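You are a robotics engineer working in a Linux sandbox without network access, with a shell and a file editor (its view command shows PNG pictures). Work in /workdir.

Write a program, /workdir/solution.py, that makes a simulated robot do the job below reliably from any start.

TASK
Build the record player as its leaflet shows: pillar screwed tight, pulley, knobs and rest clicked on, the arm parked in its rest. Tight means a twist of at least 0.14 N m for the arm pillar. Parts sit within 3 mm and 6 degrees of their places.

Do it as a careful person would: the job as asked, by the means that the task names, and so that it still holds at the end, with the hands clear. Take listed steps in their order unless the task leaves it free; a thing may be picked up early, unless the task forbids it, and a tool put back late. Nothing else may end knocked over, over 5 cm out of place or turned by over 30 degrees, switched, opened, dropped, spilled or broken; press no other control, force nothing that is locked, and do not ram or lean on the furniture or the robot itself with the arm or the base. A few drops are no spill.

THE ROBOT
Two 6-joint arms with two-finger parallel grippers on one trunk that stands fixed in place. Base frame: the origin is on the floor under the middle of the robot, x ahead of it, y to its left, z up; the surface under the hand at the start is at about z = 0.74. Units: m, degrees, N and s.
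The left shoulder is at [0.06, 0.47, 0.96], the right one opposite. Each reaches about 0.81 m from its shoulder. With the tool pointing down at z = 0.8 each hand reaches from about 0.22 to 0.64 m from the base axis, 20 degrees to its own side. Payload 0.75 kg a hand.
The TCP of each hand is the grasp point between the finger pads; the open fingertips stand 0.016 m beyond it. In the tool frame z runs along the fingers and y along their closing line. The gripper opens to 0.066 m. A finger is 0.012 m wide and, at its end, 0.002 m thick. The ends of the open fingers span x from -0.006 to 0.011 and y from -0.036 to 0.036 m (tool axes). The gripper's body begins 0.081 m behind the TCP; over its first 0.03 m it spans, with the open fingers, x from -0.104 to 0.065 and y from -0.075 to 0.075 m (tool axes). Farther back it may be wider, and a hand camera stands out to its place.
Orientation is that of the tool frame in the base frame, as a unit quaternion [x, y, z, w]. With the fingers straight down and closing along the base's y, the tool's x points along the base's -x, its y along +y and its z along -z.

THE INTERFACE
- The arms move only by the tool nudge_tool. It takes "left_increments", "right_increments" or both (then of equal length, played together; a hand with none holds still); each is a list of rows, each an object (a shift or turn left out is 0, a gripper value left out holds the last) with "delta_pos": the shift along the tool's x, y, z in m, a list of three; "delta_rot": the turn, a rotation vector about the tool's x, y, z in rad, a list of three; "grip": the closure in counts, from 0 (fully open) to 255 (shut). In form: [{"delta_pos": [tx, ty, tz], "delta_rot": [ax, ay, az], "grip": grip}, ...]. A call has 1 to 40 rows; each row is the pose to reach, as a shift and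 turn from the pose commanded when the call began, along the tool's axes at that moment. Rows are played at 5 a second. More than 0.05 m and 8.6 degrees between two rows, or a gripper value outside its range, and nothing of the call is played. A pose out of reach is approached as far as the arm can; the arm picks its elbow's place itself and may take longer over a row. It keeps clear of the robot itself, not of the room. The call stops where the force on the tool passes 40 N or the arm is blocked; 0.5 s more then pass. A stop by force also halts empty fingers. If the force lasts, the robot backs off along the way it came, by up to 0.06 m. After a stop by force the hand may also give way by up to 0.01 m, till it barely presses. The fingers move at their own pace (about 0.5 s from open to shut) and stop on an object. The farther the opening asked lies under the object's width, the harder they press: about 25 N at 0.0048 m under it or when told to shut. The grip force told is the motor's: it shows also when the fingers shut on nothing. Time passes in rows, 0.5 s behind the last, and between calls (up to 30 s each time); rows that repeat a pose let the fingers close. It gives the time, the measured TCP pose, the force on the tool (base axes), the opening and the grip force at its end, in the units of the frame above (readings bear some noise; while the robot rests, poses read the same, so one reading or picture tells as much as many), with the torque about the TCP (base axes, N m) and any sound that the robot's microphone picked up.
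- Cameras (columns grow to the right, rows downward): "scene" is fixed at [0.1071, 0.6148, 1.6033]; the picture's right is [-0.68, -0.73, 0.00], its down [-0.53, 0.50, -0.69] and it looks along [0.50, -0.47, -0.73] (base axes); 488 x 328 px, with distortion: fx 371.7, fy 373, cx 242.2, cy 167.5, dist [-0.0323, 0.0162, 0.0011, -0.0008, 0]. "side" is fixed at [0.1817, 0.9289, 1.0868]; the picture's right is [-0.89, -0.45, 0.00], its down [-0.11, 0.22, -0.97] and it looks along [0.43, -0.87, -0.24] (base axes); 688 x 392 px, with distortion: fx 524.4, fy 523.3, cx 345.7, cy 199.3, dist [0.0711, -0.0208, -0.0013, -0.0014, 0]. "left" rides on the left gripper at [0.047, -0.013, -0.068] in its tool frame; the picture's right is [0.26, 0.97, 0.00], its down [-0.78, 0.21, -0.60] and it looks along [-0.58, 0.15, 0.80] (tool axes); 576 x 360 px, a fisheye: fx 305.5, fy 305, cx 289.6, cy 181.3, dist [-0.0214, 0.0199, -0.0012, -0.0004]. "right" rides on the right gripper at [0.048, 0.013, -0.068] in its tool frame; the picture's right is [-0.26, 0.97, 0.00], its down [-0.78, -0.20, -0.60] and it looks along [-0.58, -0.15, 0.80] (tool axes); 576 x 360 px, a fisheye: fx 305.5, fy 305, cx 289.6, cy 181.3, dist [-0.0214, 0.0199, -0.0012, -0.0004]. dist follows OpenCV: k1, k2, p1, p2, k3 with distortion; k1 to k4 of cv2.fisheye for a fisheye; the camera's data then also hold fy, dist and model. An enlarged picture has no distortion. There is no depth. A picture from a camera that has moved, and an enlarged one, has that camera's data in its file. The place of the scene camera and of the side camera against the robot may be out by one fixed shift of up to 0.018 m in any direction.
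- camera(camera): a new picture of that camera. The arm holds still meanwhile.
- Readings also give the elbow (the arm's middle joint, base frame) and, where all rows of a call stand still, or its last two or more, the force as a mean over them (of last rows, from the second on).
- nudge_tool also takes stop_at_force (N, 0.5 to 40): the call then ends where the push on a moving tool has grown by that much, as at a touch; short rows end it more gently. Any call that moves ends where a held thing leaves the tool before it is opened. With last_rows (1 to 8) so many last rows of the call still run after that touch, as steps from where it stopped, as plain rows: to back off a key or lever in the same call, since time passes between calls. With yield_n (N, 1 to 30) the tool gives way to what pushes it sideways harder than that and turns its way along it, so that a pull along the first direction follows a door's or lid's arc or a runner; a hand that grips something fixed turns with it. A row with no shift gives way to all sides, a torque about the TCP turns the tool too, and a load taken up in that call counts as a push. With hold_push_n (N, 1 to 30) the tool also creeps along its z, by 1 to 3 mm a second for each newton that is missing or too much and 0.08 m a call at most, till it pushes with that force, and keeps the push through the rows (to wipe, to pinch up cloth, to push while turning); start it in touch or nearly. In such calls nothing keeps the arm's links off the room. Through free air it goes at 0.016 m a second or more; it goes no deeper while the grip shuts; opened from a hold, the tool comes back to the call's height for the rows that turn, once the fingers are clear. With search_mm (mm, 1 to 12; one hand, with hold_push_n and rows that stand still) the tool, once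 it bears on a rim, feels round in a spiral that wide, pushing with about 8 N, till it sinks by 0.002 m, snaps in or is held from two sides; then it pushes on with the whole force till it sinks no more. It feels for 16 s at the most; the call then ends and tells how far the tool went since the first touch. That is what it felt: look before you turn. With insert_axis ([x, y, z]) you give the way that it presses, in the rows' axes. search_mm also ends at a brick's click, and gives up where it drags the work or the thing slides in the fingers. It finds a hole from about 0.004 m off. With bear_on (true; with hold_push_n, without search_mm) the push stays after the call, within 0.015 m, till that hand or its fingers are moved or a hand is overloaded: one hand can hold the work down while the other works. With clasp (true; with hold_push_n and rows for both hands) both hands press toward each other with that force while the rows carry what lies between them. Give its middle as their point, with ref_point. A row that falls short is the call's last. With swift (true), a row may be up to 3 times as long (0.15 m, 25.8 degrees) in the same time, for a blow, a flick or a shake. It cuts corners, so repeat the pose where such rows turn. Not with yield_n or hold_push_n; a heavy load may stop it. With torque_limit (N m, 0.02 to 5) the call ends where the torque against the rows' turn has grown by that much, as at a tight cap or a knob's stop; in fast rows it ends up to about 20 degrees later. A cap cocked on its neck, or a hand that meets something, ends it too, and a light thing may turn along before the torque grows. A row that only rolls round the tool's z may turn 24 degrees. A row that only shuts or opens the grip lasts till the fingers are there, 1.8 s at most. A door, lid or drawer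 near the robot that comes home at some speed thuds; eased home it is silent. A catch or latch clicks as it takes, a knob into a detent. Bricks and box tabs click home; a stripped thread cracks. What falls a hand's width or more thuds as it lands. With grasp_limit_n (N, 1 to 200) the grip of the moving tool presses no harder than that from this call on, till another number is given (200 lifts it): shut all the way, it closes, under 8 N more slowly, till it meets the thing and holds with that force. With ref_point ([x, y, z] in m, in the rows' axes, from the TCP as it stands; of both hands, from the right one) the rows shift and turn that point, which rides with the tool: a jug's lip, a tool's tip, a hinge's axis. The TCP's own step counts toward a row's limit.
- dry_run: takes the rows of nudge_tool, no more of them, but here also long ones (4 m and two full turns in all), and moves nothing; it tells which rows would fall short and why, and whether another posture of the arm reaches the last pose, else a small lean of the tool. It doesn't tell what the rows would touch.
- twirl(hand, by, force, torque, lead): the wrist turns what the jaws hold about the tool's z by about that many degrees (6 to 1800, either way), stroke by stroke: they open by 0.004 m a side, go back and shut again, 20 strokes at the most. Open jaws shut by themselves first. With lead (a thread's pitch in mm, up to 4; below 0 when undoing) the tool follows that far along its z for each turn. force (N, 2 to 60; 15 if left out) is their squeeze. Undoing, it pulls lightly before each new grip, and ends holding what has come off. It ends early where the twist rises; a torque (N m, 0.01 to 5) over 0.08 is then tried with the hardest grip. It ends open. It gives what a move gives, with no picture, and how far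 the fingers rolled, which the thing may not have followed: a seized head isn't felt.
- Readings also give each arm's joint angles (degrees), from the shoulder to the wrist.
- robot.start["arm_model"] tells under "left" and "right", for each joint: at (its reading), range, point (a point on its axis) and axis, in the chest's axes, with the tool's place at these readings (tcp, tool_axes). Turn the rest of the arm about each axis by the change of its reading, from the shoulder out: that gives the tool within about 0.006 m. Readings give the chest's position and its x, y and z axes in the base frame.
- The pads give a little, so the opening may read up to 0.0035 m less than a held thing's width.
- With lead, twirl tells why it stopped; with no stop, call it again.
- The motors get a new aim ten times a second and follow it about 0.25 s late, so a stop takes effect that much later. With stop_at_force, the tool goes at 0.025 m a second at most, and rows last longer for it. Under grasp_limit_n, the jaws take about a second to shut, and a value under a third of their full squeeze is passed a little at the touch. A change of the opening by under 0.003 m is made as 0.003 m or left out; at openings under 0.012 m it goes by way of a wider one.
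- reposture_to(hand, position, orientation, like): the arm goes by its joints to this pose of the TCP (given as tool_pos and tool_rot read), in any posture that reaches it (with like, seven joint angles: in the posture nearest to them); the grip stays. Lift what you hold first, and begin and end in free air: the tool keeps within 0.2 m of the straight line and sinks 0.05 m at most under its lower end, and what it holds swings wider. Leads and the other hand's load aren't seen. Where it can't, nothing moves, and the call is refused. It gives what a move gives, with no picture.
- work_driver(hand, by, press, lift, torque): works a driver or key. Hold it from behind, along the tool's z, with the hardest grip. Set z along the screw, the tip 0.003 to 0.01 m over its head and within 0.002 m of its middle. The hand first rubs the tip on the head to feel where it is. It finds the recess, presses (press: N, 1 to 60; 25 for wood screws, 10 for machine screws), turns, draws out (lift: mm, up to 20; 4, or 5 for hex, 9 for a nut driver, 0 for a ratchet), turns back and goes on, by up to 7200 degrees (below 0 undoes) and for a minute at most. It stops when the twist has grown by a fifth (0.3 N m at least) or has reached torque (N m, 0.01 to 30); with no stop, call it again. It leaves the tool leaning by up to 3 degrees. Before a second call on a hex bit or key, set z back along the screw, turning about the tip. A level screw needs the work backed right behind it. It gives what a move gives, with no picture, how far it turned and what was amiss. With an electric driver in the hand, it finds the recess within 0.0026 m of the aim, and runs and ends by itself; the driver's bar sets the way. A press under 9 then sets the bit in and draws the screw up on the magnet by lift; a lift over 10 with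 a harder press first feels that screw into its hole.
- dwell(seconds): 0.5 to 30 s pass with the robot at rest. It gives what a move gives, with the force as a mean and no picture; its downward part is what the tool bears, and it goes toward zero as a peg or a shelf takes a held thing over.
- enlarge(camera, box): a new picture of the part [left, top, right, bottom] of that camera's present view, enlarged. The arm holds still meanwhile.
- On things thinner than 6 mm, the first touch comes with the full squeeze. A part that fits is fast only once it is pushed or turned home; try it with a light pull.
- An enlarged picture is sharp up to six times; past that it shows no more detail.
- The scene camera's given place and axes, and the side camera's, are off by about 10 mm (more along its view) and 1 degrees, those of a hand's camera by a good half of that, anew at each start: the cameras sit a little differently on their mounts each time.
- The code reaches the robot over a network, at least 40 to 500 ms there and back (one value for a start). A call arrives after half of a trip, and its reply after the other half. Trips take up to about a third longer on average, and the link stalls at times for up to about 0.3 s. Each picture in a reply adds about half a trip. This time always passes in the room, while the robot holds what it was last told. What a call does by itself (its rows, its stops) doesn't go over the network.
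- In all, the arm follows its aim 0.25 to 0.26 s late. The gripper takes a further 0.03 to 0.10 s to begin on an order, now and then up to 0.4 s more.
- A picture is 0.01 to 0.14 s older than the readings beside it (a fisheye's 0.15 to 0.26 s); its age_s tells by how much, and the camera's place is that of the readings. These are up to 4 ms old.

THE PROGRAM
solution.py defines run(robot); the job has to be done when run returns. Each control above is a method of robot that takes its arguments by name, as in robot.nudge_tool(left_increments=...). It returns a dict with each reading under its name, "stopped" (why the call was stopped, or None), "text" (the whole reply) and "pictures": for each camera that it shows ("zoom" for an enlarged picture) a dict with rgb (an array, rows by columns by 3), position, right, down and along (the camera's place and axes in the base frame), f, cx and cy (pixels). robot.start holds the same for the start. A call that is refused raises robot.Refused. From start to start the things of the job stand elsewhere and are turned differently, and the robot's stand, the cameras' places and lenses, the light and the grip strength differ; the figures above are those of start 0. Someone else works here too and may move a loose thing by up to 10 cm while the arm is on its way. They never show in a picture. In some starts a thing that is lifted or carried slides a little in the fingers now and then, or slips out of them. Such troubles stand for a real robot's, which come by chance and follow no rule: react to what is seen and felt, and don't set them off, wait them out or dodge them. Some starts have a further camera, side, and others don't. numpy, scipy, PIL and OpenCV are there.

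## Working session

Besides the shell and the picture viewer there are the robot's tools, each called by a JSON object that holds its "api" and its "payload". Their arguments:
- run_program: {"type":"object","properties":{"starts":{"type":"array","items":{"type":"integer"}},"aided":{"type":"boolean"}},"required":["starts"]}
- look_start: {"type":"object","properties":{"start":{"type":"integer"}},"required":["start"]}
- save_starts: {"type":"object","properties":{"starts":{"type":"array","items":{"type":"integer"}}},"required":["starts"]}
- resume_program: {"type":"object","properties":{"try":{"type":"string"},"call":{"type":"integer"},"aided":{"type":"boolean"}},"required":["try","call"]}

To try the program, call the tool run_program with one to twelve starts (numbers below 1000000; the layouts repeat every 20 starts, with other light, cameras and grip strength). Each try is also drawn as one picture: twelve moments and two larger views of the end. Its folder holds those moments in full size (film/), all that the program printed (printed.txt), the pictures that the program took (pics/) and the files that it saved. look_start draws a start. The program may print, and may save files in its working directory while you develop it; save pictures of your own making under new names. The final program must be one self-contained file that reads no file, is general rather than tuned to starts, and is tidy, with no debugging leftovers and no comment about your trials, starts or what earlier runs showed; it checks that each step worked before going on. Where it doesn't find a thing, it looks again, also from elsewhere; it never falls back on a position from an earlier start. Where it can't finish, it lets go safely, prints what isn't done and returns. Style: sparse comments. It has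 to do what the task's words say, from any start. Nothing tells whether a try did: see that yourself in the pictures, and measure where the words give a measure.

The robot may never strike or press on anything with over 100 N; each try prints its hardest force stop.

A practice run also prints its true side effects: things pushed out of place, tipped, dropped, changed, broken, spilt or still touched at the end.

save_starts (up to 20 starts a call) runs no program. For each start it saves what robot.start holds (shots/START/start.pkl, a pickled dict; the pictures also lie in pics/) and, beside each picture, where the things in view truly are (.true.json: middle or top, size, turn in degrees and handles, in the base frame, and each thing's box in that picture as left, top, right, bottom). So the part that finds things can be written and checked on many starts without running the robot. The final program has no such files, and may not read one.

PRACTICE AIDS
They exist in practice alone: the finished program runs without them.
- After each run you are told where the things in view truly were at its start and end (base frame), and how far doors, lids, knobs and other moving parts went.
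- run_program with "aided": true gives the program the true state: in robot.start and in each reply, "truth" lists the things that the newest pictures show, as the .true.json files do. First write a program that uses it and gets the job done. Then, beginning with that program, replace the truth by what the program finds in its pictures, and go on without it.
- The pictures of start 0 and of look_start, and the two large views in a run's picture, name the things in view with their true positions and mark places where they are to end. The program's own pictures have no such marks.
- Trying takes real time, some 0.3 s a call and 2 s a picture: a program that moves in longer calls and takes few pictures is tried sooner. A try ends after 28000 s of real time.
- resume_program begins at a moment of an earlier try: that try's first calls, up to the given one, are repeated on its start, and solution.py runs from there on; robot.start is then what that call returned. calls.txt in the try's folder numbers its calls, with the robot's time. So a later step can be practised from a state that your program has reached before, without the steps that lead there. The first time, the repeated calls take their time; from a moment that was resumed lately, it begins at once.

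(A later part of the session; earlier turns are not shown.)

```bash
cd /workdir && cat src/header.txt src/a_geom.py src/d_arm.py src/e_room.py
```

```text
"""Build the record player: pulley, idler wheel, knobs, platter, pillar, rest, tone arm, weight and head.

Both arms are calibrated on the plinth. Each part is found by its shape and paint, measured from close by,
regrasped where need be, and felt into its place; the plinth is drawn nearer where a place is out of reach.
"""
import collections
import copy
import functools
import itertools

import cv2
import numpy as np
from scipy.optimize import least_squares
from scipy.spatial import ConvexHull
from scipy.spatial.transform import Rotation

MM = 0.001
EX, EY, EZ = np.eye(3)
AXES = np.vstack([np.eye(3), -np.eye(3)])
inv = np.linalg.inv
norm = np.linalg.norm


def unit(v):
    v = np.asarray(v, float)
    return v / (norm(v, axis=-1, keepdims=True) + 1e-12)


def rot(vec):
    return cv2.Rodrigues(np.asarray(vec, float))[0]


def rotvec(R):
    return Rotation.from_matrix(R).as_rotvec()


def turn(axis, degrees):
    return rot(np.asarray(axis, float) * np.radians(degrees))


def frame(R=None, p=(0, 0, 0)):
    M = np.eye(4)
    if R is not None:
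        M[:3, :3] = R
    M[:3, 3] = p
    return M


def apply(M, points):
    return np.asarray(points) @ M[:3, :3].T + M[:3, 3]


def shifted(M, d):
    return frame(M[:3, :3], M[:3, 3] + d)


def about(point, R):
    """The turn R about a point."""
    return frame(R, point - R @ point)


def angle(a, b):
    return np.degrees(np.arccos(np.clip(unit(a) @ unit(b), -1, 1)))


def heading(v):
    return np.degrees(np.arctan2(v[1], v[0]))


def wrap(degrees):
    return (degrees + 180) % 360 - 180


def swing(a, b):
    """The shortest rotation that takes direction a to direction b."""
    return rot(unit(np.cross(a, b)) * np.radians(angle(a, b)))


def apart(A, B):
    """Distance in m and angle in degrees between two poses."""
    c = (np.trace(A[:3, :3].T @ B[:3, :3]) - 1) / 2
    return norm(A[:3, 3] - B[:3, 3]), np.degrees(np.arccos(np.clip(c, -1, 1)))


def step(M, x):
    """Pose M shifted by x[:3] and turned by x[3:], both along its own axes."""
    return M @ frame(rot(x[3:6]), x[:3])


def offset(A, B):
    """Pose B as a shift and turn from pose A, along A's axes."""
    D = inv(A) @ B
    return np.r_[D[:3, 3], rotvec(D[:3, :3])]
UPPER_ARM, FOREARM, HAND, ELBOW_SET = 0.30589, 0.29993, 0.19982, 11.31
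FULL_OPENING = 0.066
TIP = np.array([3.6, 0, 16]) * MM
STIFFNESS = np.array([75, 310, 300, 48, 80, 20])
WIDE = (118, 0, 458, 310)
OPEN_HAND = np.vstack([finger_cloud(FULL_OPENING), body_cloud(FULL_OPENING)])
DOWN = np.diag([-1.0, 1.0, -1.0])


def spin(axis, degrees):
    """Rotations about a base axis (1 for y, 2 for z), for any array of angles."""
    c, s = np.cos(np.radians(degrees)), np.sin(np.radians(degrees))
    i, j = (2, 0) if axis == 1 else (0, 1)
    R = np.zeros(np.shape(degrees) + (3, 3))
    R[..., axis, axis], R[..., i, i], R[..., j, j], R[..., i, j], R[..., j, i] = 1, c, c, -s, s
    return R


def tool_pose(shoulder, q):
    q = np.asarray(q, float)
    waist = spin(2, q[..., 0])
    forearm = waist @ spin(1, q[..., 1] + q[..., 2])
    M = np.zeros(q.shape[:-1] + (4, 4))
    M[..., :3, :3] = forearm @ spin(2, q[..., 3]) @ spin(1, q[..., 4]) @ spin(2, q[..., 5])
    M[..., :3, 3] = shoulder + UPPER_ARM * (waist @ spin(1, q[..., 1] + ELBOW_SET))[..., 2] + FOREARM * forearm[..., 2] + HAND * M[..., :3, 2]
    M[..., 3, 3] = 1
    return M


def joint_angles(shoulder, M):
    """The joint angles with the elbow up and the forearm rolled least, and the wrist's distance from the shoulder."""
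    w = M[..., :3, 3] - HAND * M[..., :3, 2] - shoulder
    d = norm(w, axis=-1)
    waist = np.degrees(np.arctan2(w[..., 1], w[..., 0]))
    slope = np.degrees(np.arccos(w[..., 2] / d))
    upper, fore = (slope + sign * np.degrees(np.arccos(np.clip((a * a + d * d - b * b) / (2 * a * d), -1, 1)))
                   for sign, a, b in ((-1, UPPER_ARM, FOREARM), (1, FOREARM, UPPER_ARM)))
    Q = np.swapaxes(spin(2, waist) @ spin(1, fore), -1, -2) @ M[..., :3, :3]
    s = np.where(Q[..., 0, 2] < 0, -1, 1)
    wrist = np.degrees([np.arctan2(s * Q[..., 1, 2], s * Q[..., 0, 2]), s * np.arccos(np.clip(Q[..., 2, 2], -1, 1)), np.arctan2(s * Q[..., 2, 1], -s * Q[..., 2, 0])])
    return np.stack([waist, upper - ELBOW_SET, fore - upper + ELBOW_SET, *wrist], -1), d


def jacobian(shoulder, q, point):
    """How a point of the tool shifts and the tool turns for each radian of each joint."""
    here, there = tool_pose(shoulder, q), tool_pose(shoulder, q + np.degrees(1e-6) * np.eye(6))
    return np.array([np.r_[apply(M, point) - apply(here, point), rotvec(M[:3, :3] @ here[:3, :3].T)] for M in there]).T / 1e-6


def backlash(q):
    """How far each joint's command may stray before friction lets it follow, in degrees."""
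    return np.array([0.1, 0.5 + 0.011 * np.clip(q[1], 0, 45), 0.24, 0.1, 0.15, 0.1])


def straight(A, B, stride=0.03, degrees=7.0):
    distance, turned = apart(A, B)
    n = int(max(1, np.ceil(distance / stride), np.ceil(turned / degrees)))
    r = rotvec(A[:3, :3].T @ B[:3, :3])
    return [frame(A[:3, :3] @ rot(r * i / n), A[:3, 3] + (B[:3, 3] - A[:3, 3]) * i / n) for i in range(1, n + 1)]


class Arm:
    """One arm with its camera. Poses are true ones: the joints' offsets and the camera's seat are taken out."""

    def __init__(self, robot, side, readings):
        self.robot, self.side, self.readings = robot, side, readings
        self.sign = 1 if side == "left" else -1
        self.shoulder = np.array([0.06, 0.47 * self.sign, 0.96])
        self.lens = View(robot.start["pictures"][side])
        self.offsets = np.zeros(6)
        self.seat_error = np.zeros(6)
        self.seats = [inv(self.read()) @ self.lens.told]
        self.command, self.slack, self.sag = self.read(), np.zeros(6), np.zeros(6)
        self.heard, self.green = "", None
        self.load, self.held, self.pinch = None, None, FULL_OPENING

    def __getitem__(self, key):
        return np.array(self.readings[f"{self.side}_{key}"])

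    def read(self):
        return frame(Rotation.from_quat(self["tool_rot"]).as_matrix(), self["tool_pos"])

    def angles(self, read):
        return joint_angles(self.shoulder, read)[0]

    def correction(self, read, offsets=None):
        q = self.angles(read)
        return tool_pose(self.shoulder, q + (self.offsets if offsets is None else offsets)) @ inv(tool_pose(self.shoulder, q))

    def true(self, read):
        return self.correction(read) @ read

    def as_read(self, pose):
        return self.correction(pose, -self.offsets) @ pose

    @property
    def pose(self):
        return self.true(self.read())

    @property
    def mount(self):
        seats = np.array(self.seats)
        return step(frame(Rotation.from_matrix(seats[:, :3, :3]).mean().as_matrix(), seats[:, :3, 3].mean(0)), self.seat_error)

    def cloud(self):
        """Points on the hand and what it holds."""
        if self.load is None:
            return OPEN_HAND
        return np.vstack([finger_cloud(self.pinch), body_cloud(self.pinch), apply(self.held, self.load.part.cloud)])

    def joints(self, poses):
        q, stretch = joint_angles(self.shoulder, poses)
        return q - self.offsets, stretch

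    def strain(self, poses):
        """A cost for how near its limits the arm is at these poses; infinite beyond them."""
        q, stretch = self.joints(poses)
        room = np.stack([(0.6 - stretch) / 0.025, (stretch - 0.17) / 0.05, (67 - q[..., 1]) / 8, (75 - np.abs(q[..., 3])) / 25,
                         (121 - q[..., 4]) / 10, (q[..., 4] - 12) / 12, (166 - np.abs(q[..., 5])) / 15, (100 - np.abs(q[..., 0])) / 10])
        return np.where((room > 0).all(0), ((1 - room.clip(0, 1)) ** 2).sum(0), np.inf)

    def call(self, control, **options):
        reply = getattr(self.robot, control)(**options)
        self.readings.update(reply)
        self.heard += " ".join(line for line in reply["text"].splitlines() if line.startswith("heard"))
        return reply

    def play(self, commands, grip=None, **options):
        """Run rows to these poses as the motors read them; tell why they stopped, if they did."""
        for i in range(0, len(commands), 40):
            moves = [inv(self.command) @ M for M in commands[i:i + 40]]
            rows = [{"delta_pos": D[:3, 3].tolist(), "delta_rot": rotvec(D[:3, :3]).tolist()} for D in moves]
            if grip is not None:
                rows[0]["grip"] = int(np.clip(round(255 * (1 - grip / FULL_OPENING)), 0, 255))
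            stopped = self.call("nudge_tool", **{f"{self.side}_increments": rows}, **options)["stopped"]
            path = self.angles(np.array([self.command] + commands[i:i + 40]))
            for q, change in zip(path[1:], np.diff(path, axis=0)):
                self.slack = np.clip(self.slack + change, -backlash(q), backlash(q))
            self.command = self.read() if stopped else self.command @ moves[-1]
            if stopped:
                return stopped
        return None

    def correct(self, pose, point=TIP, within=0.3 * MM):
        """One step that takes a point of the tool to where it is at a pose, allowing for the joints' friction."""
        read, goal = self.read(), self.as_read(pose)
        scale, q = np.repeat((1 / within, 1 / 0.015), 3), self.angles(read)
        miss = scale * np.r_[apply(goal, point) - apply(read, point), rotvec(goal[:3, :3] @ read[:3, :3].T)]
        J = scale[:, None] * jacobian(self.shoulder, q, point) * np.radians(1)
        change = np.linalg.solve(J.T @ J + np.diag((0.5 + 1.5 * backlash(q)) ** 2), J.T @ miss)
        change += 0.7 * np.tanh(np.abs(change) / 0.1) ** 2 * (backlash(q) * np.sign(change) - self.slack)
        return self.play(straight(self.command, tool_pose(self.shoulder, self.angles(self.command) + change.clip(-6, 6)), 0.008, 3))

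    def miss(self, pose, point=TIP):
        return apply(pose, point) - apply(self.pose, point)

    def feed(self, pose, way, point=TIP, slow=0.0, stride=2 * MM):
        """Creep up to a pose along a way, keeping to that line, in short strides over the last slow stretch; tell whether it got there."""
        pushes = []
        for _ in range(int(slow / stride) + 14):
            left = self.miss(pose, point) @ way
            if left < 0.7 * MM and pushes:
                return True
            asked = left if left < 1.4 * stride else np.clip(0.5 * (left - slow), stride, 0.015)
            if self.correct(shifted(pose, -way * (left - asked)), point):
                return False
            pushes.append(-self["force"] @ way)
            L('     feed',mm(self.miss(pose,point)@way),'side',mm(norm(np.cross(self.miss(pose,point),way))),'F %.1f'%pushes[-1],self.robot.n) #dbg
            if left - self.miss(pose, point) @ way > 0.6 * asked and pushes[-1] < np.median(pushes) + 2:
                self.tare()
            elif pushes[-1] > max(np.median(pushes[:3]), 0) + 4:
                return False
        return False

    def tare(self):
        """Note how far the joints hang from their command in free air."""
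        self.sag = (self.sag + self.angles(self.command) - self.angles(self.read()) - self.slack).clip(-3, 3) / 2

    def bearing(self, q, lead, force, point):
        """The command under which the joints, leading their friction by so much, are at q with a point of the tool bearing on something."""
        load = np.degrees(jacobian(self.shoulder, q, point)[:3].T @ force / STIFFNESS)
        return tool_pose(self.shoulder, q + self.sag + lead + load)

    def bear(self, pose, way, force, point=TIP, stir=0.0):
        """Push along a way from a pose; with stir, feel round in circles of that width meanwhile."""
        def command(d):
            q, onward = (self.angles(self.as_read(shifted(pose, d * stir + k * (way + d)))) for k in (0, 3 * MM))
            return self.bearing(q, 0.8 * backlash(q) * np.tanh((onward - q) / 0.1), (way + 0.4 * d) * force, point)

        across = swing(EZ, way if way[2] > 0 else -way)
        commands = straight(self.command, command(np.zeros(3)), 0.005, 3)
        commands += [command(across @ (np.cos(t), np.sin(t), 0) * min(t / 9, (18 - t) / 4, 1)) for t in (range(1, 19) if stir else ())]
        return self.play(commands + commands[-1:])

    def follow(self, poses, force=(0, 0, 0), point=TIP, **options):
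        """Go along a path of near poses, bearing on something with a force."""
        commands, lead, last = [self.command], self.slack, self.angles(self.read())
        for q in self.angles(np.array([self.as_read(pose) for pose in poses])):
            lead, last = np.clip(lead + 8 * (q - last), -0.8 * backlash(q), 0.8 * backlash(q)), q
            commands += straight(commands[-1], self.bearing(q, lead, force, point), 0.045, 8.4)
        return self.play(commands[1:] + commands[-1:] * 2, **options)

    def relax(self):
        return self.bear(self.pose, np.zeros(3), 0)

    def grip(self, opening, **options):
        self.play([self.command], opening, **options)
        return float(self["width"])

    def sweep(self, A, B):
        """Poses between A and B with the joints turning evenly."""
        a, b = (self.angles(self.as_read(M)) + self.offsets for M in (A, B))
        fine = tool_pose(self.shoulder, np.linspace(a, b, 41))
        lengths = np.array([apart(M, N) for M, N in zip(fine, fine[1:])]).max(0) * 40
        return list(tool_pose(self.shoulder, np.linspace(a, b, int(max(lengths / (0.028, 6.8))) + 2)))

    def view(self, box=None):
        if box is None:
            picture = self.robot.camera(camera=self.side)["pictures"][self.side]
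        else:
            picture = self.robot.enlarge(camera=self.side, box=[int(round(b)) for b in box])["pictures"]["zoom"]
        view = View(picture)
        view.arm, view.read, view.width = self, self.read(), float(self["width"])
        self.seats.append(inv(view.read) @ view.told)
        return self.place(view)

    def place(self, view):
        """Give a picture of this hand its true pose, and the fingers as things in the way."""
        view.pose = step(self.correction(view.read) @ view.told, self.seat_error)
        view.tool = view.pose @ inv(self.mount)
        view.blockers, view.green, view._paints = [], self.green, None
        view.block([(solid, view.tool, 0.5 * MM) for solid in finger_solids(view.width if self.load is None else self.pinch)])
        return view

    def sees(self, points, opening=FULL_OPENING, box=WIDE):
        """Which of these points, in the tool's frame, show past the fingers and the load."""
        uv, eye = self.lens.pixel(apply(inv(self.mount), points)), self.mount[:3, 3]
        seen = ((uv > box[:2]) & (uv < box[2:])).all(-1)
        solids = [(s, np.eye(4)) for s in finger_solids(opening)] + ([(s, self.held) for s in self.load.part.shape.solids] if self.load else [])
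        for solid, place in solids:
            seen[seen] = ~solid.hides(apply(inv(place), eye), apply(inv(place), points[seen]), 1.5 * MM)
        return seen

    def zoom(self, point, radius):
        """An enlarged picture of what lies within a radius of a point."""
        X = apply(inv(self.pose @ self.mount), point)
        size = np.array(self.lens.rgb.shape[1::-1])
        half = np.clip(self.lens.focal[0] * np.arctan2(radius, norm(X)), size[0] / 12, size[1] / 2 - 1)
        middle = np.clip(self.lens.pixel(X), half, size - half)
        return self.view([*(middle - half), *(middle + half)])
TABLE, BOARD_TOP, PLATE = 0.74, 0.75, 0.792
PLINTH, BOARD = plinth_shape(), board_shape()
STAND = box_shape((-100, 200), (-650, 650), (700, 885))
LEAFLET = box_shape((-520, -90), (195, 360), (-10, 260))


class Trouble(Exception):
    """A step did not go as it should."""


class Lost(Trouble):
    """A thing is not where it was."""

    def __init__(self, thing):
        super().__init__(f"the {thing.part.name} is no longer there")
        self.thing = thing


class Stuck(Trouble):
    """No grasp gets a thing to where it belongs."""

    def __init__(self, thing):
        super().__init__(f"there is no way to take the {thing.part.name}")
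        self.thing = thing


def ensure(stopped):
    if stopped:
        raise Trouble(stopped)


class Relief:
    """The height of everything on the table, as a map."""
    CELL, LOW, SIZE = 1.0 * MM, np.array([0.05, -0.8]), (950, 1600)

    def __init__(self, placed):
        self.height = np.full(self.SIZE, TABLE, np.float32)
        for shape, pose in placed:
            for solid in shape.solids:
                self.lay(solid, pose)
        self._grown = {}

    def lay(self, solid, pose):
        corners = apply(pose, solid.corners)
        cells = (corners[:, :2] - self.LOW) / self.CELL
        low, high = (np.clip(c, 0, self.SIZE).astype(int) for c in (cells.min(0), cells.max(0) + 2))
        x, y = (self.LOW[k] + np.arange(low[k], high[k]) * self.CELL for k in (0, 1))
        top, bottom = np.full((len(x), len(y)), 9.0), np.zeros((len(x), len(y)))
        for plane in solid.planes @ inv(pose):
            z = -(plane[0] * x[:, None] + plane[1] * y + plane[3]) / (plane[2] if abs(plane[2]) > 1e-6 else 1e-6)
            if plane[2] > -1e-6:
                top = np.minimum(top, z)
            else:
                bottom = np.maximum(bottom, z)
        patch = self.height[low[0]:high[0], low[1]:high[1]]
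        patch[:] = np.maximum(patch, np.where(top >= bottom, top, 0))

    def under(self, points, radius=0.0):
        """The greatest height within a radius of each point."""
        k = 2 * round(radius / self.CELL) + 1
        if k not in self._grown:
            self._grown[k] = cv2.dilate(self.height, cv2.getStructuringElement(cv2.MORPH_ELLIPSE if k < 12 else cv2.MORPH_RECT, (k, k)))
        cells = np.clip(np.round((np.asarray(points)[..., :2] - self.LOW) / self.CELL).astype(int), 0, np.array(self.SIZE) - 1)
        return self._grown[k][cells[..., 0], cells[..., 1]]

    def clearance(self, poses, cloud, radius=0.0):
        points = cloud @ np.swapaxes(poses[..., :3, :3], -1, -2) + poses[..., None, :3, 3]
        return (points[..., 2] - self.under(points, radius)).min(-1)

    def hides(self, points, eyes):
        """Whether something stands between points just over the ground and eyes."""
        lines = points[..., None, :] + unit(eyes - points)[..., None, :] * np.arange(0.012, 0.12, 0.005)[:, None]
        return (lines[..., 2] < self.under(lines, 3 * MM)).any(-1)

    def meets(self, eye, ray, above):
        """The place on the ground where a line of sight comes down to some height above it."""
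        line = eye + ray * np.arange(0.05, 0.8, 0.002)[:, None]
        point = line[np.argmax(line[:, 2] < self.under(line) + above)]
        return np.r_[point[:2], self.under(point)]

    def crowding(self, poses, opening):
        """A cost for how near the hand comes to anything at these poses; infinite where it would touch."""
        fine, coarse = self.clearance(poses, finger_cloud(opening), 2 * MM), self.clearance(poses, body_cloud(opening), 9 * MM)
        return np.where((fine > 0) & (coarse > 4 * MM), np.maximum(0, 1 - coarse / 0.02) + np.interp(fine / MM, (0, 1, 3), (5, 0.7, 0)), np.inf)


def lowest(poses, cloud):
    return (poses[..., 2, :3] @ cloud.T).min(-1) + poses[..., 2, 3]


def raised(arm, pose, cloud, level):
    """The pose lifted until the cloud is above a level, and drawn in as far as the arm's reach asks."""
    pose = shifted(pose, EZ * max(0, level - lowest(pose, cloud)))
    wrist = pose[:3, 3] - HAND * pose[:3, 2] - arm.shoulder
    out = norm(wrist[:2]) - np.sqrt(0.597 ** 2 - wrist[2] ** 2)
    return shifted(pose, -max(0, out) * unit(wrist * (1, 1, 0)))


def route(arm, goal, cloud, relief, floor):
    """Poses that go up, across and down to a goal, no higher than it takes."""
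    for level in np.arange(floor, 0.96, 0.02):
        across = [raised(arm, M, cloud, level) for M in arm.sweep(*(raised(arm, pose, cloud, level) for pose in (arm.pose, goal)))]
        if relief.clearance(np.array(across), cloud, 0.02).min() > 0.022:
            break
    poses = [arm.pose]
    for pose in across + [goal]:
        if max(np.divide(apart(poses[-1], pose), (0.5 * MM, 0.2))) > 1:
            poses += straight(poses[-1], pose, 0.035, 7.5)
    return poses[1:] or [goal]


def viewpoints(arm, point, distance, tilts=range(-10, 50, 10), yaws=range(-135, 136, 15)):
    """Tool poses that show a point above the fingertips, with the tilt and yaw of each."""
    tilt, yaw = np.array(list(itertools.product(tilts, yaws)), float).T
    mount = arm.mount
    ray = mount[:3, :3] @ unit((0, -0.27, 1))
    poses = np.tile(np.eye(4), (len(tilt), 1, 1))
    poses[:, :3, :3] = spin(2, heading(point - arm.shoulder)) @ spin(1, -tilt) @ spin(2, yaw) @ DOWN
    poses[:, :3, 3] = point - poses[:, :3, :3] @ (mount[:3, 3] + distance * ray)
    return poses, tilt, yaw
```

```bash
cd /workdir && cat src/g_parts.py src/h_bench.py src/m_job.py
```

```text
def pinches(point, closing, width, bite=4, tip=TIP, cost=0.0, pitch=7.5):
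    """Grasps (tool pose in the part's frame, width, cost) on a point, from all round a closing line; in mm."""
    grasps = []
    for side, degrees in itertools.product((1, -1), np.arange(0, 360, pitch)):
        z = turn(closing, degrees) @ (EY if abs(closing[2]) > 1e-6 else -EZ)
        R = np.c_[np.cross(side * closing, z), side * closing, z]
        grasps.append((frame(R, (np.array(point) + bite * z) * MM - R @ tip), width * MM, cost))
    return grasps


def spins(count):
    return np.array([frame(turn(EZ, 360 * i / count)) for i in range(count)])


LEAD = 2.4 * MM
UPRIGHT, ON_SIDE, ON_FLANK, UPSIDE_DOWN = np.eye(3), turn(EX, 90), turn(EY, 90), turn(EX, 180)


class Part:
    """A kind of part: its shape, the ways it lies and is held, how it goes onto its host, and where one that clicks is pressed."""

    def __init__(self, name, shape, paint, grasps, folds, lays, seats, depth, way=-EZ, host=None, crown=None):
        self.name, self.shape, self.paint, self.spins, self.host = name, shape, paint, spins(folds), host
        self.crown, self.clicks = crown, crown is not None
        self.seats = [frame(seat[:3, :3], seat[:3, 3] * MM) for seat in seats]
        self.depth, self.way, self.round, self.twins = depth * MM, way, folds > 2, []
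        self.run_up = -way * (self.depth + 0.014)
        self.cloud = np.vstack([shape.corners, shape.edges(EX)[0][::9]])
        self.middle = (self.cloud.min(0) + self.cloud.max(0)) / 2
        self.radius = norm(self.cloud - self.middle, axis=1).max()
        self.lays = [self.lying(R) for R in lays]
        leans = [turn(EX, 20), turn(EX, 40)] if self.round and len(lays) > 1 else []
        self.attitudes = np.array([spun @ self.lying(R) for R in [*lays, *leans]
                                   for spun in spins(1 if self.round and abs(R[2, 2]) > 0.99 else 60 if self.radius > 0.05 else 24)])
        self.odds = np.where(np.arange(len(self.attitudes)) < len(self.attitudes) - 24 * len(leans), 1, 0.9)
        self.grasps, self.widths, self.costs = (np.array(x) for x in zip(*[g for g in grasps if self.allows(*g[:2])]))

    def lying(self, R):
        return frame(R, -R @ self.middle * (1, 1, 0) - (self.cloud @ R[2]).min() * EZ)

    def allows(self, grasp, width):
        """Whether the hand keeps clear of the part but for the two pads."""
        fingers = apply(grasp, (finger_cloud(width)[:, None] + grid(2 * MM, 2 * MM, (EX, EZ))[1::2]).reshape(-1, 3))
        return min(solid.gap(fingers).min() for solid in self.shape.solids) > -0.3 * MM and apply(inv(grasp), self.cloud)[:, 2].min() > -0.06

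    def turned(self, A, B):
        """The angle between two poses of the part, its symmetry aside."""
        if not self.round:
            return min(apart(A, B @ spun)[1] for spun in self.spins)
        tilt = angle(A[:3, 2], B[:3, 2])
        return min(tilt, 180 - tilt) if self in REVERSIBLE else tilt


def pillar_grasps():
    return pinches((0, 0, 25), EX, 22.1, 6, TIP * EZ) + pinches((0, 0, 26), EX, 22.1, 3, cost=0.4) + pinches((0, 0, 6.5), EX, 27, 3, cost=2, pitch=15)


def rest_grasps():
    return [g for closing in (EX, EY) for z, bite, cost in ((26, 4, 0), (26, 1, 0.3), (13, 2.5, 0.5)) for g in pinches((0, 0, z), closing, 13.5, bite, cost=cost)]


def tone_arm_grasps():
    hub = [g for h in (0, -20, 20) for g in pinches((0, 0, 10), turn(EZ, h) @ EX, 22, cost=abs(h) / 60)]
    tube = itertools.product(((-25, 0.8), (21, 1.2)), range(0, 180, 15))
    return hub + [g for (y, cost), h in tube for g in pinches((0, y, 9.2), turn(EY, h) @ EX, 8, 3, cost=cost, pitch=10)]


def head_grasps():
    return pinches((0, -16, 0), EX, 17.8) + pinches((0, -16, 0), EY, 32, cost=0.3) + pinches((0, -16, -2), EZ, 18, cost=0.6)


PULLEY = Part("pulley", pulley_shape(), "brass", pinches((0, 0, 8), EX, 13.8) + pinches((0, 0, 9), EX, 13.8, 2, cost=0.5), 24,
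              (UPRIGHT, ON_SIDE), [at(*MOTOR, 2.8)], 9.5, crown=14)
IDLER = Part("idler wheel", idler_shape(), "red", pinches((0, 0, 6.5), EX, 35.5, 3), 24, (UPRIGHT, ON_SIDE), [at(*IDLER_PIN, 4)], 12.3)
KNOB = Part("knob", knob_shape(), "brass", pinches((0, 0, 9), EX, 22), 24, (UPRIGHT, ON_SIDE, UPSIDE_DOWN),
            [at(*shaft, 0.9) for shaft in KNOB_SHAFTS], 9.7, crown=16.5)
PLATTER = Part("platter", platter_shape(), "brown", pinches((0, 0, 30), EX, 38.2), 24, (UPRIGHT,), [at(*BEARING, 3)], 13.3)
PILLAR = Part("pillar", pillar_shape(), "black", pillar_grasps(), 24, (UPRIGHT, turn(EX, 98), UPSIDE_DOWN), [at(*STUD, 0)], 10.2)
REST = Part("arm rest", rest_shape(), "black", rest_grasps(), 2, (UPRIGHT, ON_SIDE, ON_FLANK, UPSIDE_DOWN), [at(*PEG, 0)], 8, crown=38)
TONE_ARM = Part("tone arm", tone_arm_shape(), "pale", tone_arm_grasps(), 1, (turn(EX, 4) @ ON_FLANK, turn(EX, 4) @ ON_FLANK.T, turn(EX, 9), turn(EX, 3) @ turn(EY, 180)),
                [at(*STUD, 32)], 12.2)
WEIGHT = Part("balance weight", weight_shape(), "brass", pinches((0, 0, 9), EX, 23.3), 24, (UPRIGHT, ON_SIDE), [shifted(ALONG_Y, (0, 11, 9.2))], 28.6, -EY, TONE_ARM)
HEAD = Part("pickup head", head_shape(), "red", head_grasps(), 1, (UPRIGHT, ON_SIDE, ON_SIDE.T, ON_FLANK, ON_FLANK.T, UPSIDE_DOWN),
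            [at(0, -104.6, 9.2)], 14.8, EY, TONE_ARM)
PARTS = [PULLEY, IDLER, KNOB, PLATTER, PILLAR, REST, TONE_ARM, WEIGHT, HEAD]
STEPS = [(part, seat) for part in PARTS for seat in part.seats]
REVERSIBLE = (PULLEY, IDLER, WEIGHT)
PILLAR.twins, KNOB.twins = ([about(part.middle, UPSIDE_DOWN)] for part in (PILLAR, KNOB))
TONE_ARM.twins = [about(9.2 * MM * EZ, turn(EY, a)) for a in range(30, 360, 30)]
REST.twins = [about(REST.middle, turn(EZ, a) @ R) for a in (0, 90) for R in (UPRIGHT, UPSIDE_DOWN)][1:]


def likeness(views, part, pose, doubt=0.003, degrees=8):
    """The pose fitted from a near guess, and how well its edges and paints then agree with the pictures (0 to 1)."""
    pose, met = settle(views, part.shape, pose, doubt, degrees)
    return pose, (met + np.mean([match(view, part.shape, pose[None], apply(pose, part.middle), 2 * MM)[0][0] for view in views])) / 2


def polish(views, part, pose, score):
    """Try poses near a fit, and look-alike ones, for a better one."""
    tilt = min(18, 0.3 / part.radius)
    jolts = [frame(None, 2.5 * MM * d) for d in AXES] + [about(part.middle, turn(d, tilt)) for d in AXES if not (part.round and d[2])]
    for _ in range(4):
        best = max((likeness(views, part, pose @ jolt) for jolt in jolts + part.twins), key=lambda fit: fit[1])
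        if best[1] < score + 0.004:
            break
        pose, score = best
    return pose, score


def identify(views, part, place, reach, tries=6):
    """The pose of a part that lies somewhere within reach of a place on the ground, and its likeness."""
    poses = frame(None, place) @ part.attitudes
    middles = poses[:, :3, :3] @ part.middle + poses[:, :3, 3]
    centre = np.r_[place[:2], np.median(middles[:, 2])]
    scores, shifts = (np.array(x) for x in zip(*[match(view, part.shape, poses, centre, reach) for view in views]))
    taken, fits, scores = [], [(poses[0], 0.0)], scores.mean(0) * part.odds
    for k in np.argsort(-scores):
        if len(taken) == tries or scores[k] < max(0.25, 0.75 * scores.max()):
            break
        if all(part.turned(poses[k], other) > 22 for other in taken):
            taken.append(poses[k])
            seen = middles[k] + shifts[:, k]
            pose = shifted(poses[k], crossing(views, seen, seen.mean(0), 0.003) - middles[k])
            fits.append(likeness(views, part, settle(views, part.shape, pose, 0.003, 8)[0]))
    return max(fits, key=lambda fit: fit[1])
GAP = 4 * MM
PINCH = TIP - 4 * MM * EZ
SLOPS = [(about(PINCH, turn(EZ, a) @ turn(EX, b)), np.hypot(a, b)) for a in (0, -15, 15, -30, 30, -42, 42) for b in (0, -12, 12, -22, 22)]
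Move = collections.namedtuple("Move", "arm approach opening grasp width end final")


class Thing:
    """One part as it lies on the table or sits on the plinth."""

    def __init__(self, part, pose):
        self.part, self.pose = part, pose
        self.seat = None

    @property
    def middle(self):
        return apply(self.pose, self.part.middle)

    def put(self, pose):
        """Take a measured pose; a part that looks the same from both ends stays the way round it was."""
        reversed_ = self.part in REVERSIBLE and pose[:3, 2] @ (self.pose[:3, 2] + 0.5 * EZ) < 0
        self.pose = pose @ about(self.part.middle, UPSIDE_DOWN) if reversed_ else pose


class Bench:
    """What is known of the table, and how the arms can move a thing about on it."""

    def __init__(self, arms):
        self.arms, self.things, self.ghosts = arms, [], []
        self.board = self.plinth = None

    def place_plinth(self, pose):
        self.plinth = pose
        for thing in self.things:
            if thing.seat is not None:
                thing.pose = pose @ thing.seat

    def fitted(self, part):
        return [thing for thing in self.things if thing.part is part and thing.seat is not None]

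    def loose(self):
        return [thing for thing in self.things if thing.seat is None]

    def missing(self):
        return [part for part in PARTS if sum(thing.part is part for thing in self.things) < len(part.seats)]

    def misfit(self, thing, seat):
        """How far a thing is short of a seat, how far beside its pin, and how far turned."""
        part, host = thing.part, self.host(thing.part)
        off, way = apply(host @ seat, part.middle) - thing.middle, host[:3, :3] @ part.way
        return off @ way, norm(np.cross(off, way)), part.turned(thing.pose, host @ seat)

    def threaded(self, thing):
        """Whether a thing already sits on its pin."""
        part = thing.part
        misfits = [self.misfit(thing, seat) for seat in part.seats if part is not TONE_ARM and (part.host is None or self.fitted(part.host))]
        return any(-5 * MM < short < part.depth - 1.7 * MM and beside < 4.5 * MM and turned < 12 for short, beside, turned in misfits)

    def settle_in(self, thing, seat):
        thing.pose = self.host(thing.part) @ seat
        thing.seat = inv(self.plinth) @ thing.pose

    def host(self, part):
        """The pose of what a part goes onto."""
        return self.plinth if part.host is None else self.fitted(part.host)[0].pose

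    def built(self, without=None):
        shape = Shape().add(PLINTH, np.eye(4))
        for thing in self.things:
            if thing.seat is not None and thing is not without:
                shape.add(thing.part.shape, thing.seat)
        return shape

    def placed(self, without=None):
        fixed = [(STAND, np.eye(4)), (BOARD, self.board), (LEAFLET, self.board), (PLINTH, self.plinth)]
        return [(shape, pose) for shape, pose in fixed if pose is not None] + [(t.part.shape, t.pose) for t in self.things if t is not without]

    def relief(self, without=None):
        return Relief(self.placed(without))

    def grounded(self, thing, relief):
        """The thing's pose with the height set right, where it lies about on the ground as mapped."""
        gap = relief.clearance(thing.pose, thing.part.cloud)
        return shifted(thing.pose, -gap * EZ) if abs(gap) < 7 * MM and thing.seat is None else thing.pose

    def efforts(self, part, poses, relief, slop=np.eye(4), spread=0.0, run_up=(0, 0, 0)):
        """For each pose of a part, arm and grasp: the least cost over the part's spins, and that spin."""
        tools = (poses[:, None] @ part.spins)[:, :, None] @ (part.grasps @ slop)
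        downward = (tools[..., 2, 2] < -0.3) & (np.abs(tools[..., 2, 1]) < 0.87)
        costs = np.full((len(self.arms),) + downward.shape, np.inf)
        for arm, cost in zip(self.arms, costs):
            P = tools[downward]
            cost[downward] = np.maximum(arm.strain(P), arm.strain(frame(None, run_up) @ P)) + 2 * (1 + P[:, 2, 2]) + 0.1 * (arm.joints(P)[0][:, 5] / 90) ** 2
        for width in np.unique(part.widths):
            k = np.isfinite(costs).any(0) & (part.widths == width)
            costs[:, k] += relief.crowding(tools[k], width + 2 * GAP + spread)
        costs = costs.swapaxes(0, 1) + part.costs
        return costs.min(2), costs.argmin(2)

    def spots(self, part, relief):
        """Free, level places on the board or the table where the part could be put down."""
        points = (0.4, 0, 0) + grid(0.5, 0.015)
        points = points[(points[:, 0] > 0.29 + part.radius) & (points[:, 0] < 0.62)]
        points[:, 2] = relief.under(points)
        ring = points[:, None] + (part.radius + 0.012) * spins(12)[:, :3, 0]
        level = np.abs(relief.under(ring) - points[:, 2:]).max(1) < 1.5 * MM
        points = points[level & (relief.under(points, part.radius + 0.022) < points[:, 2] + 1.5 * MM) & (points[:, 2] < self.board[2, 3] + 3 * MM)]
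        wanted = [(0.33, 0), (0.47, 0)] + [(x, side * y) for side in (1, -1) for x, y in ((0.45, 0.15), (0.4, 0.3), (0.52, 0.33))]
        return np.unique([points[norm(points[:, :2] - w, axis=1).argmin()] for w in wanted], axis=0) if len(points) else []

    def stages(self, part, relief, lays):
        """Poses in which a part can wait for another grasp, and what it costs to use each."""
        found = []
        if part is TONE_ARM and self.fitted(PILLAR):
            for spun in spins(24):
                pose = self.plinth @ part.seats[0] @ spun
                if relief.clearance(pose, part.cloud[part.cloud[:, 1] < -0.02], 4 * MM) > 3 * MM:
                    found.append((pose, 1.5))
            lays = part.lays[:2]
        for spot, lay in itertools.product(self.spots(part, relief), lays):
            standing = abs(lay[2, 2]) > 0.99
            rolls = not standing and len(part.spins) > 2
            found += [(frame(spun[:3, :3], spot) @ lay, 1.5 + 2 * rolls + 0.7 * (spot[2] < TABLE + 0.004)) for spun in spins(24)[:24 // len(part.spins) if standing else 24]]
        return np.array([pose for pose, _ in found]).reshape(-1, 4, 4), np.array([cost for _, cost in found])

    def starts(self, thing, relief):
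        """For each arm and grasp: the least cost of taking the thing where it lies, the tool's pose on it and the opening for that.
        Fingers that come askew turn the thing as they shut."""
        part, pose = thing.part, self.grounded(thing, relief)
        slops, askew = (np.array(x) for x in zip(*SLOPS))
        costs, spun = (np.concatenate(x) for x in zip(*[self.efforts(part, pose[None], relief, slop, 0.4 * MM * a) for slop, a in SLOPS]))
        costs += (askew * (0.05 + part.radius))[:, None, None]
        k = costs.argmin(0)
        return costs.min(0), part.spins[np.take_along_axis(spun, k[None], 0)[0]] @ part.grasps @ slops[k], part.widths + 2 * GAP + 0.4 * MM * askew[k]

    def plan(self, thing, poses, run_up=(0, 0, 0)):
        """The next move that brings a thing nearer one of these poses, by way of other places and grasps where it has to."""
        part, relief, goals = thing.part, self.relief(thing), len(poses)
        start, approaches, openings = self.starts(thing, relief)
        togo, tolls = np.zeros(goals), np.zeros(0)
        costs, spun = self.efforts(part, poses, relief, run_up=run_up)
        lean = np.degrees(np.arccos(np.clip(-poses[:, None, 2, :3] @ part.grasps[:, :3, 2].T, -1, 1)))
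        costs += (lean / (6 if part is PILLAR else 35)) ** 2
        for lays, enough in ((part.lays[:1], 1.5), (part.lays[1:], 5)):
            if (start + costs + togo[:, None, None]).min() > enough and np.isfinite(start.min()) and not self.threaded(thing):
                stages, fees = self.stages(part, relief, lays)
                poses, togo, tolls = np.concatenate([poses, stages]), np.r_[togo, fees + np.inf], np.r_[tolls, fees]
                costs, spun = (np.concatenate(x) for x in zip((costs, spun), self.efforts(part, stages, relief)))
                for _ in range(4):
                    togo[goals:] = (costs[goals:] + (costs + togo[:, None, None]).min(0)).min((1, 2), initial=np.inf) + tolls
        total = start + costs + togo[:, None, None]
        if not np.isfinite(total.min()):
            raise Stuck(thing)
        k, i, g = np.unravel_index(total.argmin(), total.shape)
        move = Move(self.arms[i], approaches[i, g], openings[i, g], part.grasps[g], part.widths[g], poses[k] @ part.spins[spun[k, i, g]], k < goals)
        L('plan',part.name,self.arms[i].side,'goal' if k<goals else 'stage %s z%.0f'%(poses[k][:3,3],angle(poses[k][:3,2],EZ)),'cost %.1f %.1f %.1f'%(start[i,g],costs[k,i,g],togo[k]),'w%.0f/%.0f'%(mm(part.widths[g]),mm(move.opening)),'tilt %.0f %.0f'%(angle((thing.pose@move.approach)[:3,2],-EZ),angle((move.end@move.grasp)[:3,2],-EZ))) #dbg
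        return move
class Builder(Hauler):
    """The job as a whole."""

    def spare(self, part, seat):
        """The loose part of a kind that lies nearest a seat; one that shows nowhere on the table is sought at that seat."""
        place = self.host(part) @ seat
        if part in self.missing():
            self.survey()
        spares = [thing for thing in self.loose() if thing.part is part]
        if not spares:
            spares = [Thing(part, place)]
            self.things += spares
            self.locate(self.nearest_arm(place[:3, 3]), spares[0])
        return min(spares, key=lambda thing: norm(thing.middle - place[:3, 3]))

    def let_go(self):
        """Get both hands empty and off the work."""
        for arm in self.arms:
            arm.command, arm.slack = arm.read(), np.zeros(6)
            if arm.load is not None and self.holds(arm):
                self.shed(arm)
            if arm.load is not None or arm["gripper_force"] > 3:
                self.release(arm)

    def recover(self, trouble, thorough):
        """Find out how things stand after a mishap."""
        if isinstance(trouble, Lost):
            self.things.remove(trouble.thing)
            self.ghosts.append(trouble.thing)
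        self.let_go()
        self.find_plinth(self.active or self.nearest_arm(self.plinth[:3, 3]), 25)
        if thorough:
            self.things = [thing for thing in self.things if thing.seat is not None or self.threaded(thing)]
            self.survey()
        elif isinstance(trouble, Lost):
            self.survey(near=trouble.thing.middle)
        self.review((TONE_ARM,))

    def pending(self):
        return [index for index in range(len(STEPS)) if not self.done(index)]

    def review(self, parts):
        """Tell whether these parts, which only lie in their places, are still there."""
        return all(self.inspect(self.nearest_arm(thing.middle), thing, part.seats[0]) for part in parts for thing in self.fitted(part))

    def build(self):
        """Take the leaflet's steps in turn, starting a step afresh after each mishap."""
        mishaps, stuck, trouble = collections.Counter(), [], None
        while max(mishaps.values(), default=0) < 9:
            index = min(self.pending(), default=None)
            try:
                if not self.things:
                    self.survey(self.orient())
                    checkpoint(self,'surveyed') #dbg
                elif trouble is not None:
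                    self.recover(trouble, mishaps[index] in (4, 7))
                elif index is not None:
                    self.bring_near(index, stuck)
                    self.fit(self.spare(*STEPS[index]), STEPS[index][1])
                    stuck = []
                    checkpoint(self,'STEP %d %s'%(index,STEPS[index][0].name)) #dbg
                elif self.review((TONE_ARM, WEIGHT)):
                    return
                trouble = None
            except (Trouble, self.robot.Refused) as error:
                trouble = error
                stuck += [error.thing] if isinstance(error, Stuck) else []
                mishaps[index] += 1
                print(f"Trying again: {error}")
                L('!! TROUBLE',index,error,'call',self.robot.n,[l.strip() for l in traceback.format_exc().splitlines() if ', in ' in l][-1][-30:]) #dbg
                checkpoint(self,'trouble') #dbg


def run(robot):
    robot = Spy(robot) #dbg
    builder = Builder(robot)
    finish(builder)


def finish(builder):
    builder.build()
    try:
        builder.let_go()
        if builder.active is not None:
            builder.park(builder.active)
    except (Trouble, builder.robot.Refused) as trouble:
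        print(trouble)
    left = [STEPS[index][0].name for index in builder.pending()]
    print("Not fitted: " + ", ".join(left) if left else "The record player is built.")
    verdict(builder) #dbg
    L('END',left,'t',builder.robot.t,'cpu',time.process_time()) #dbg
```

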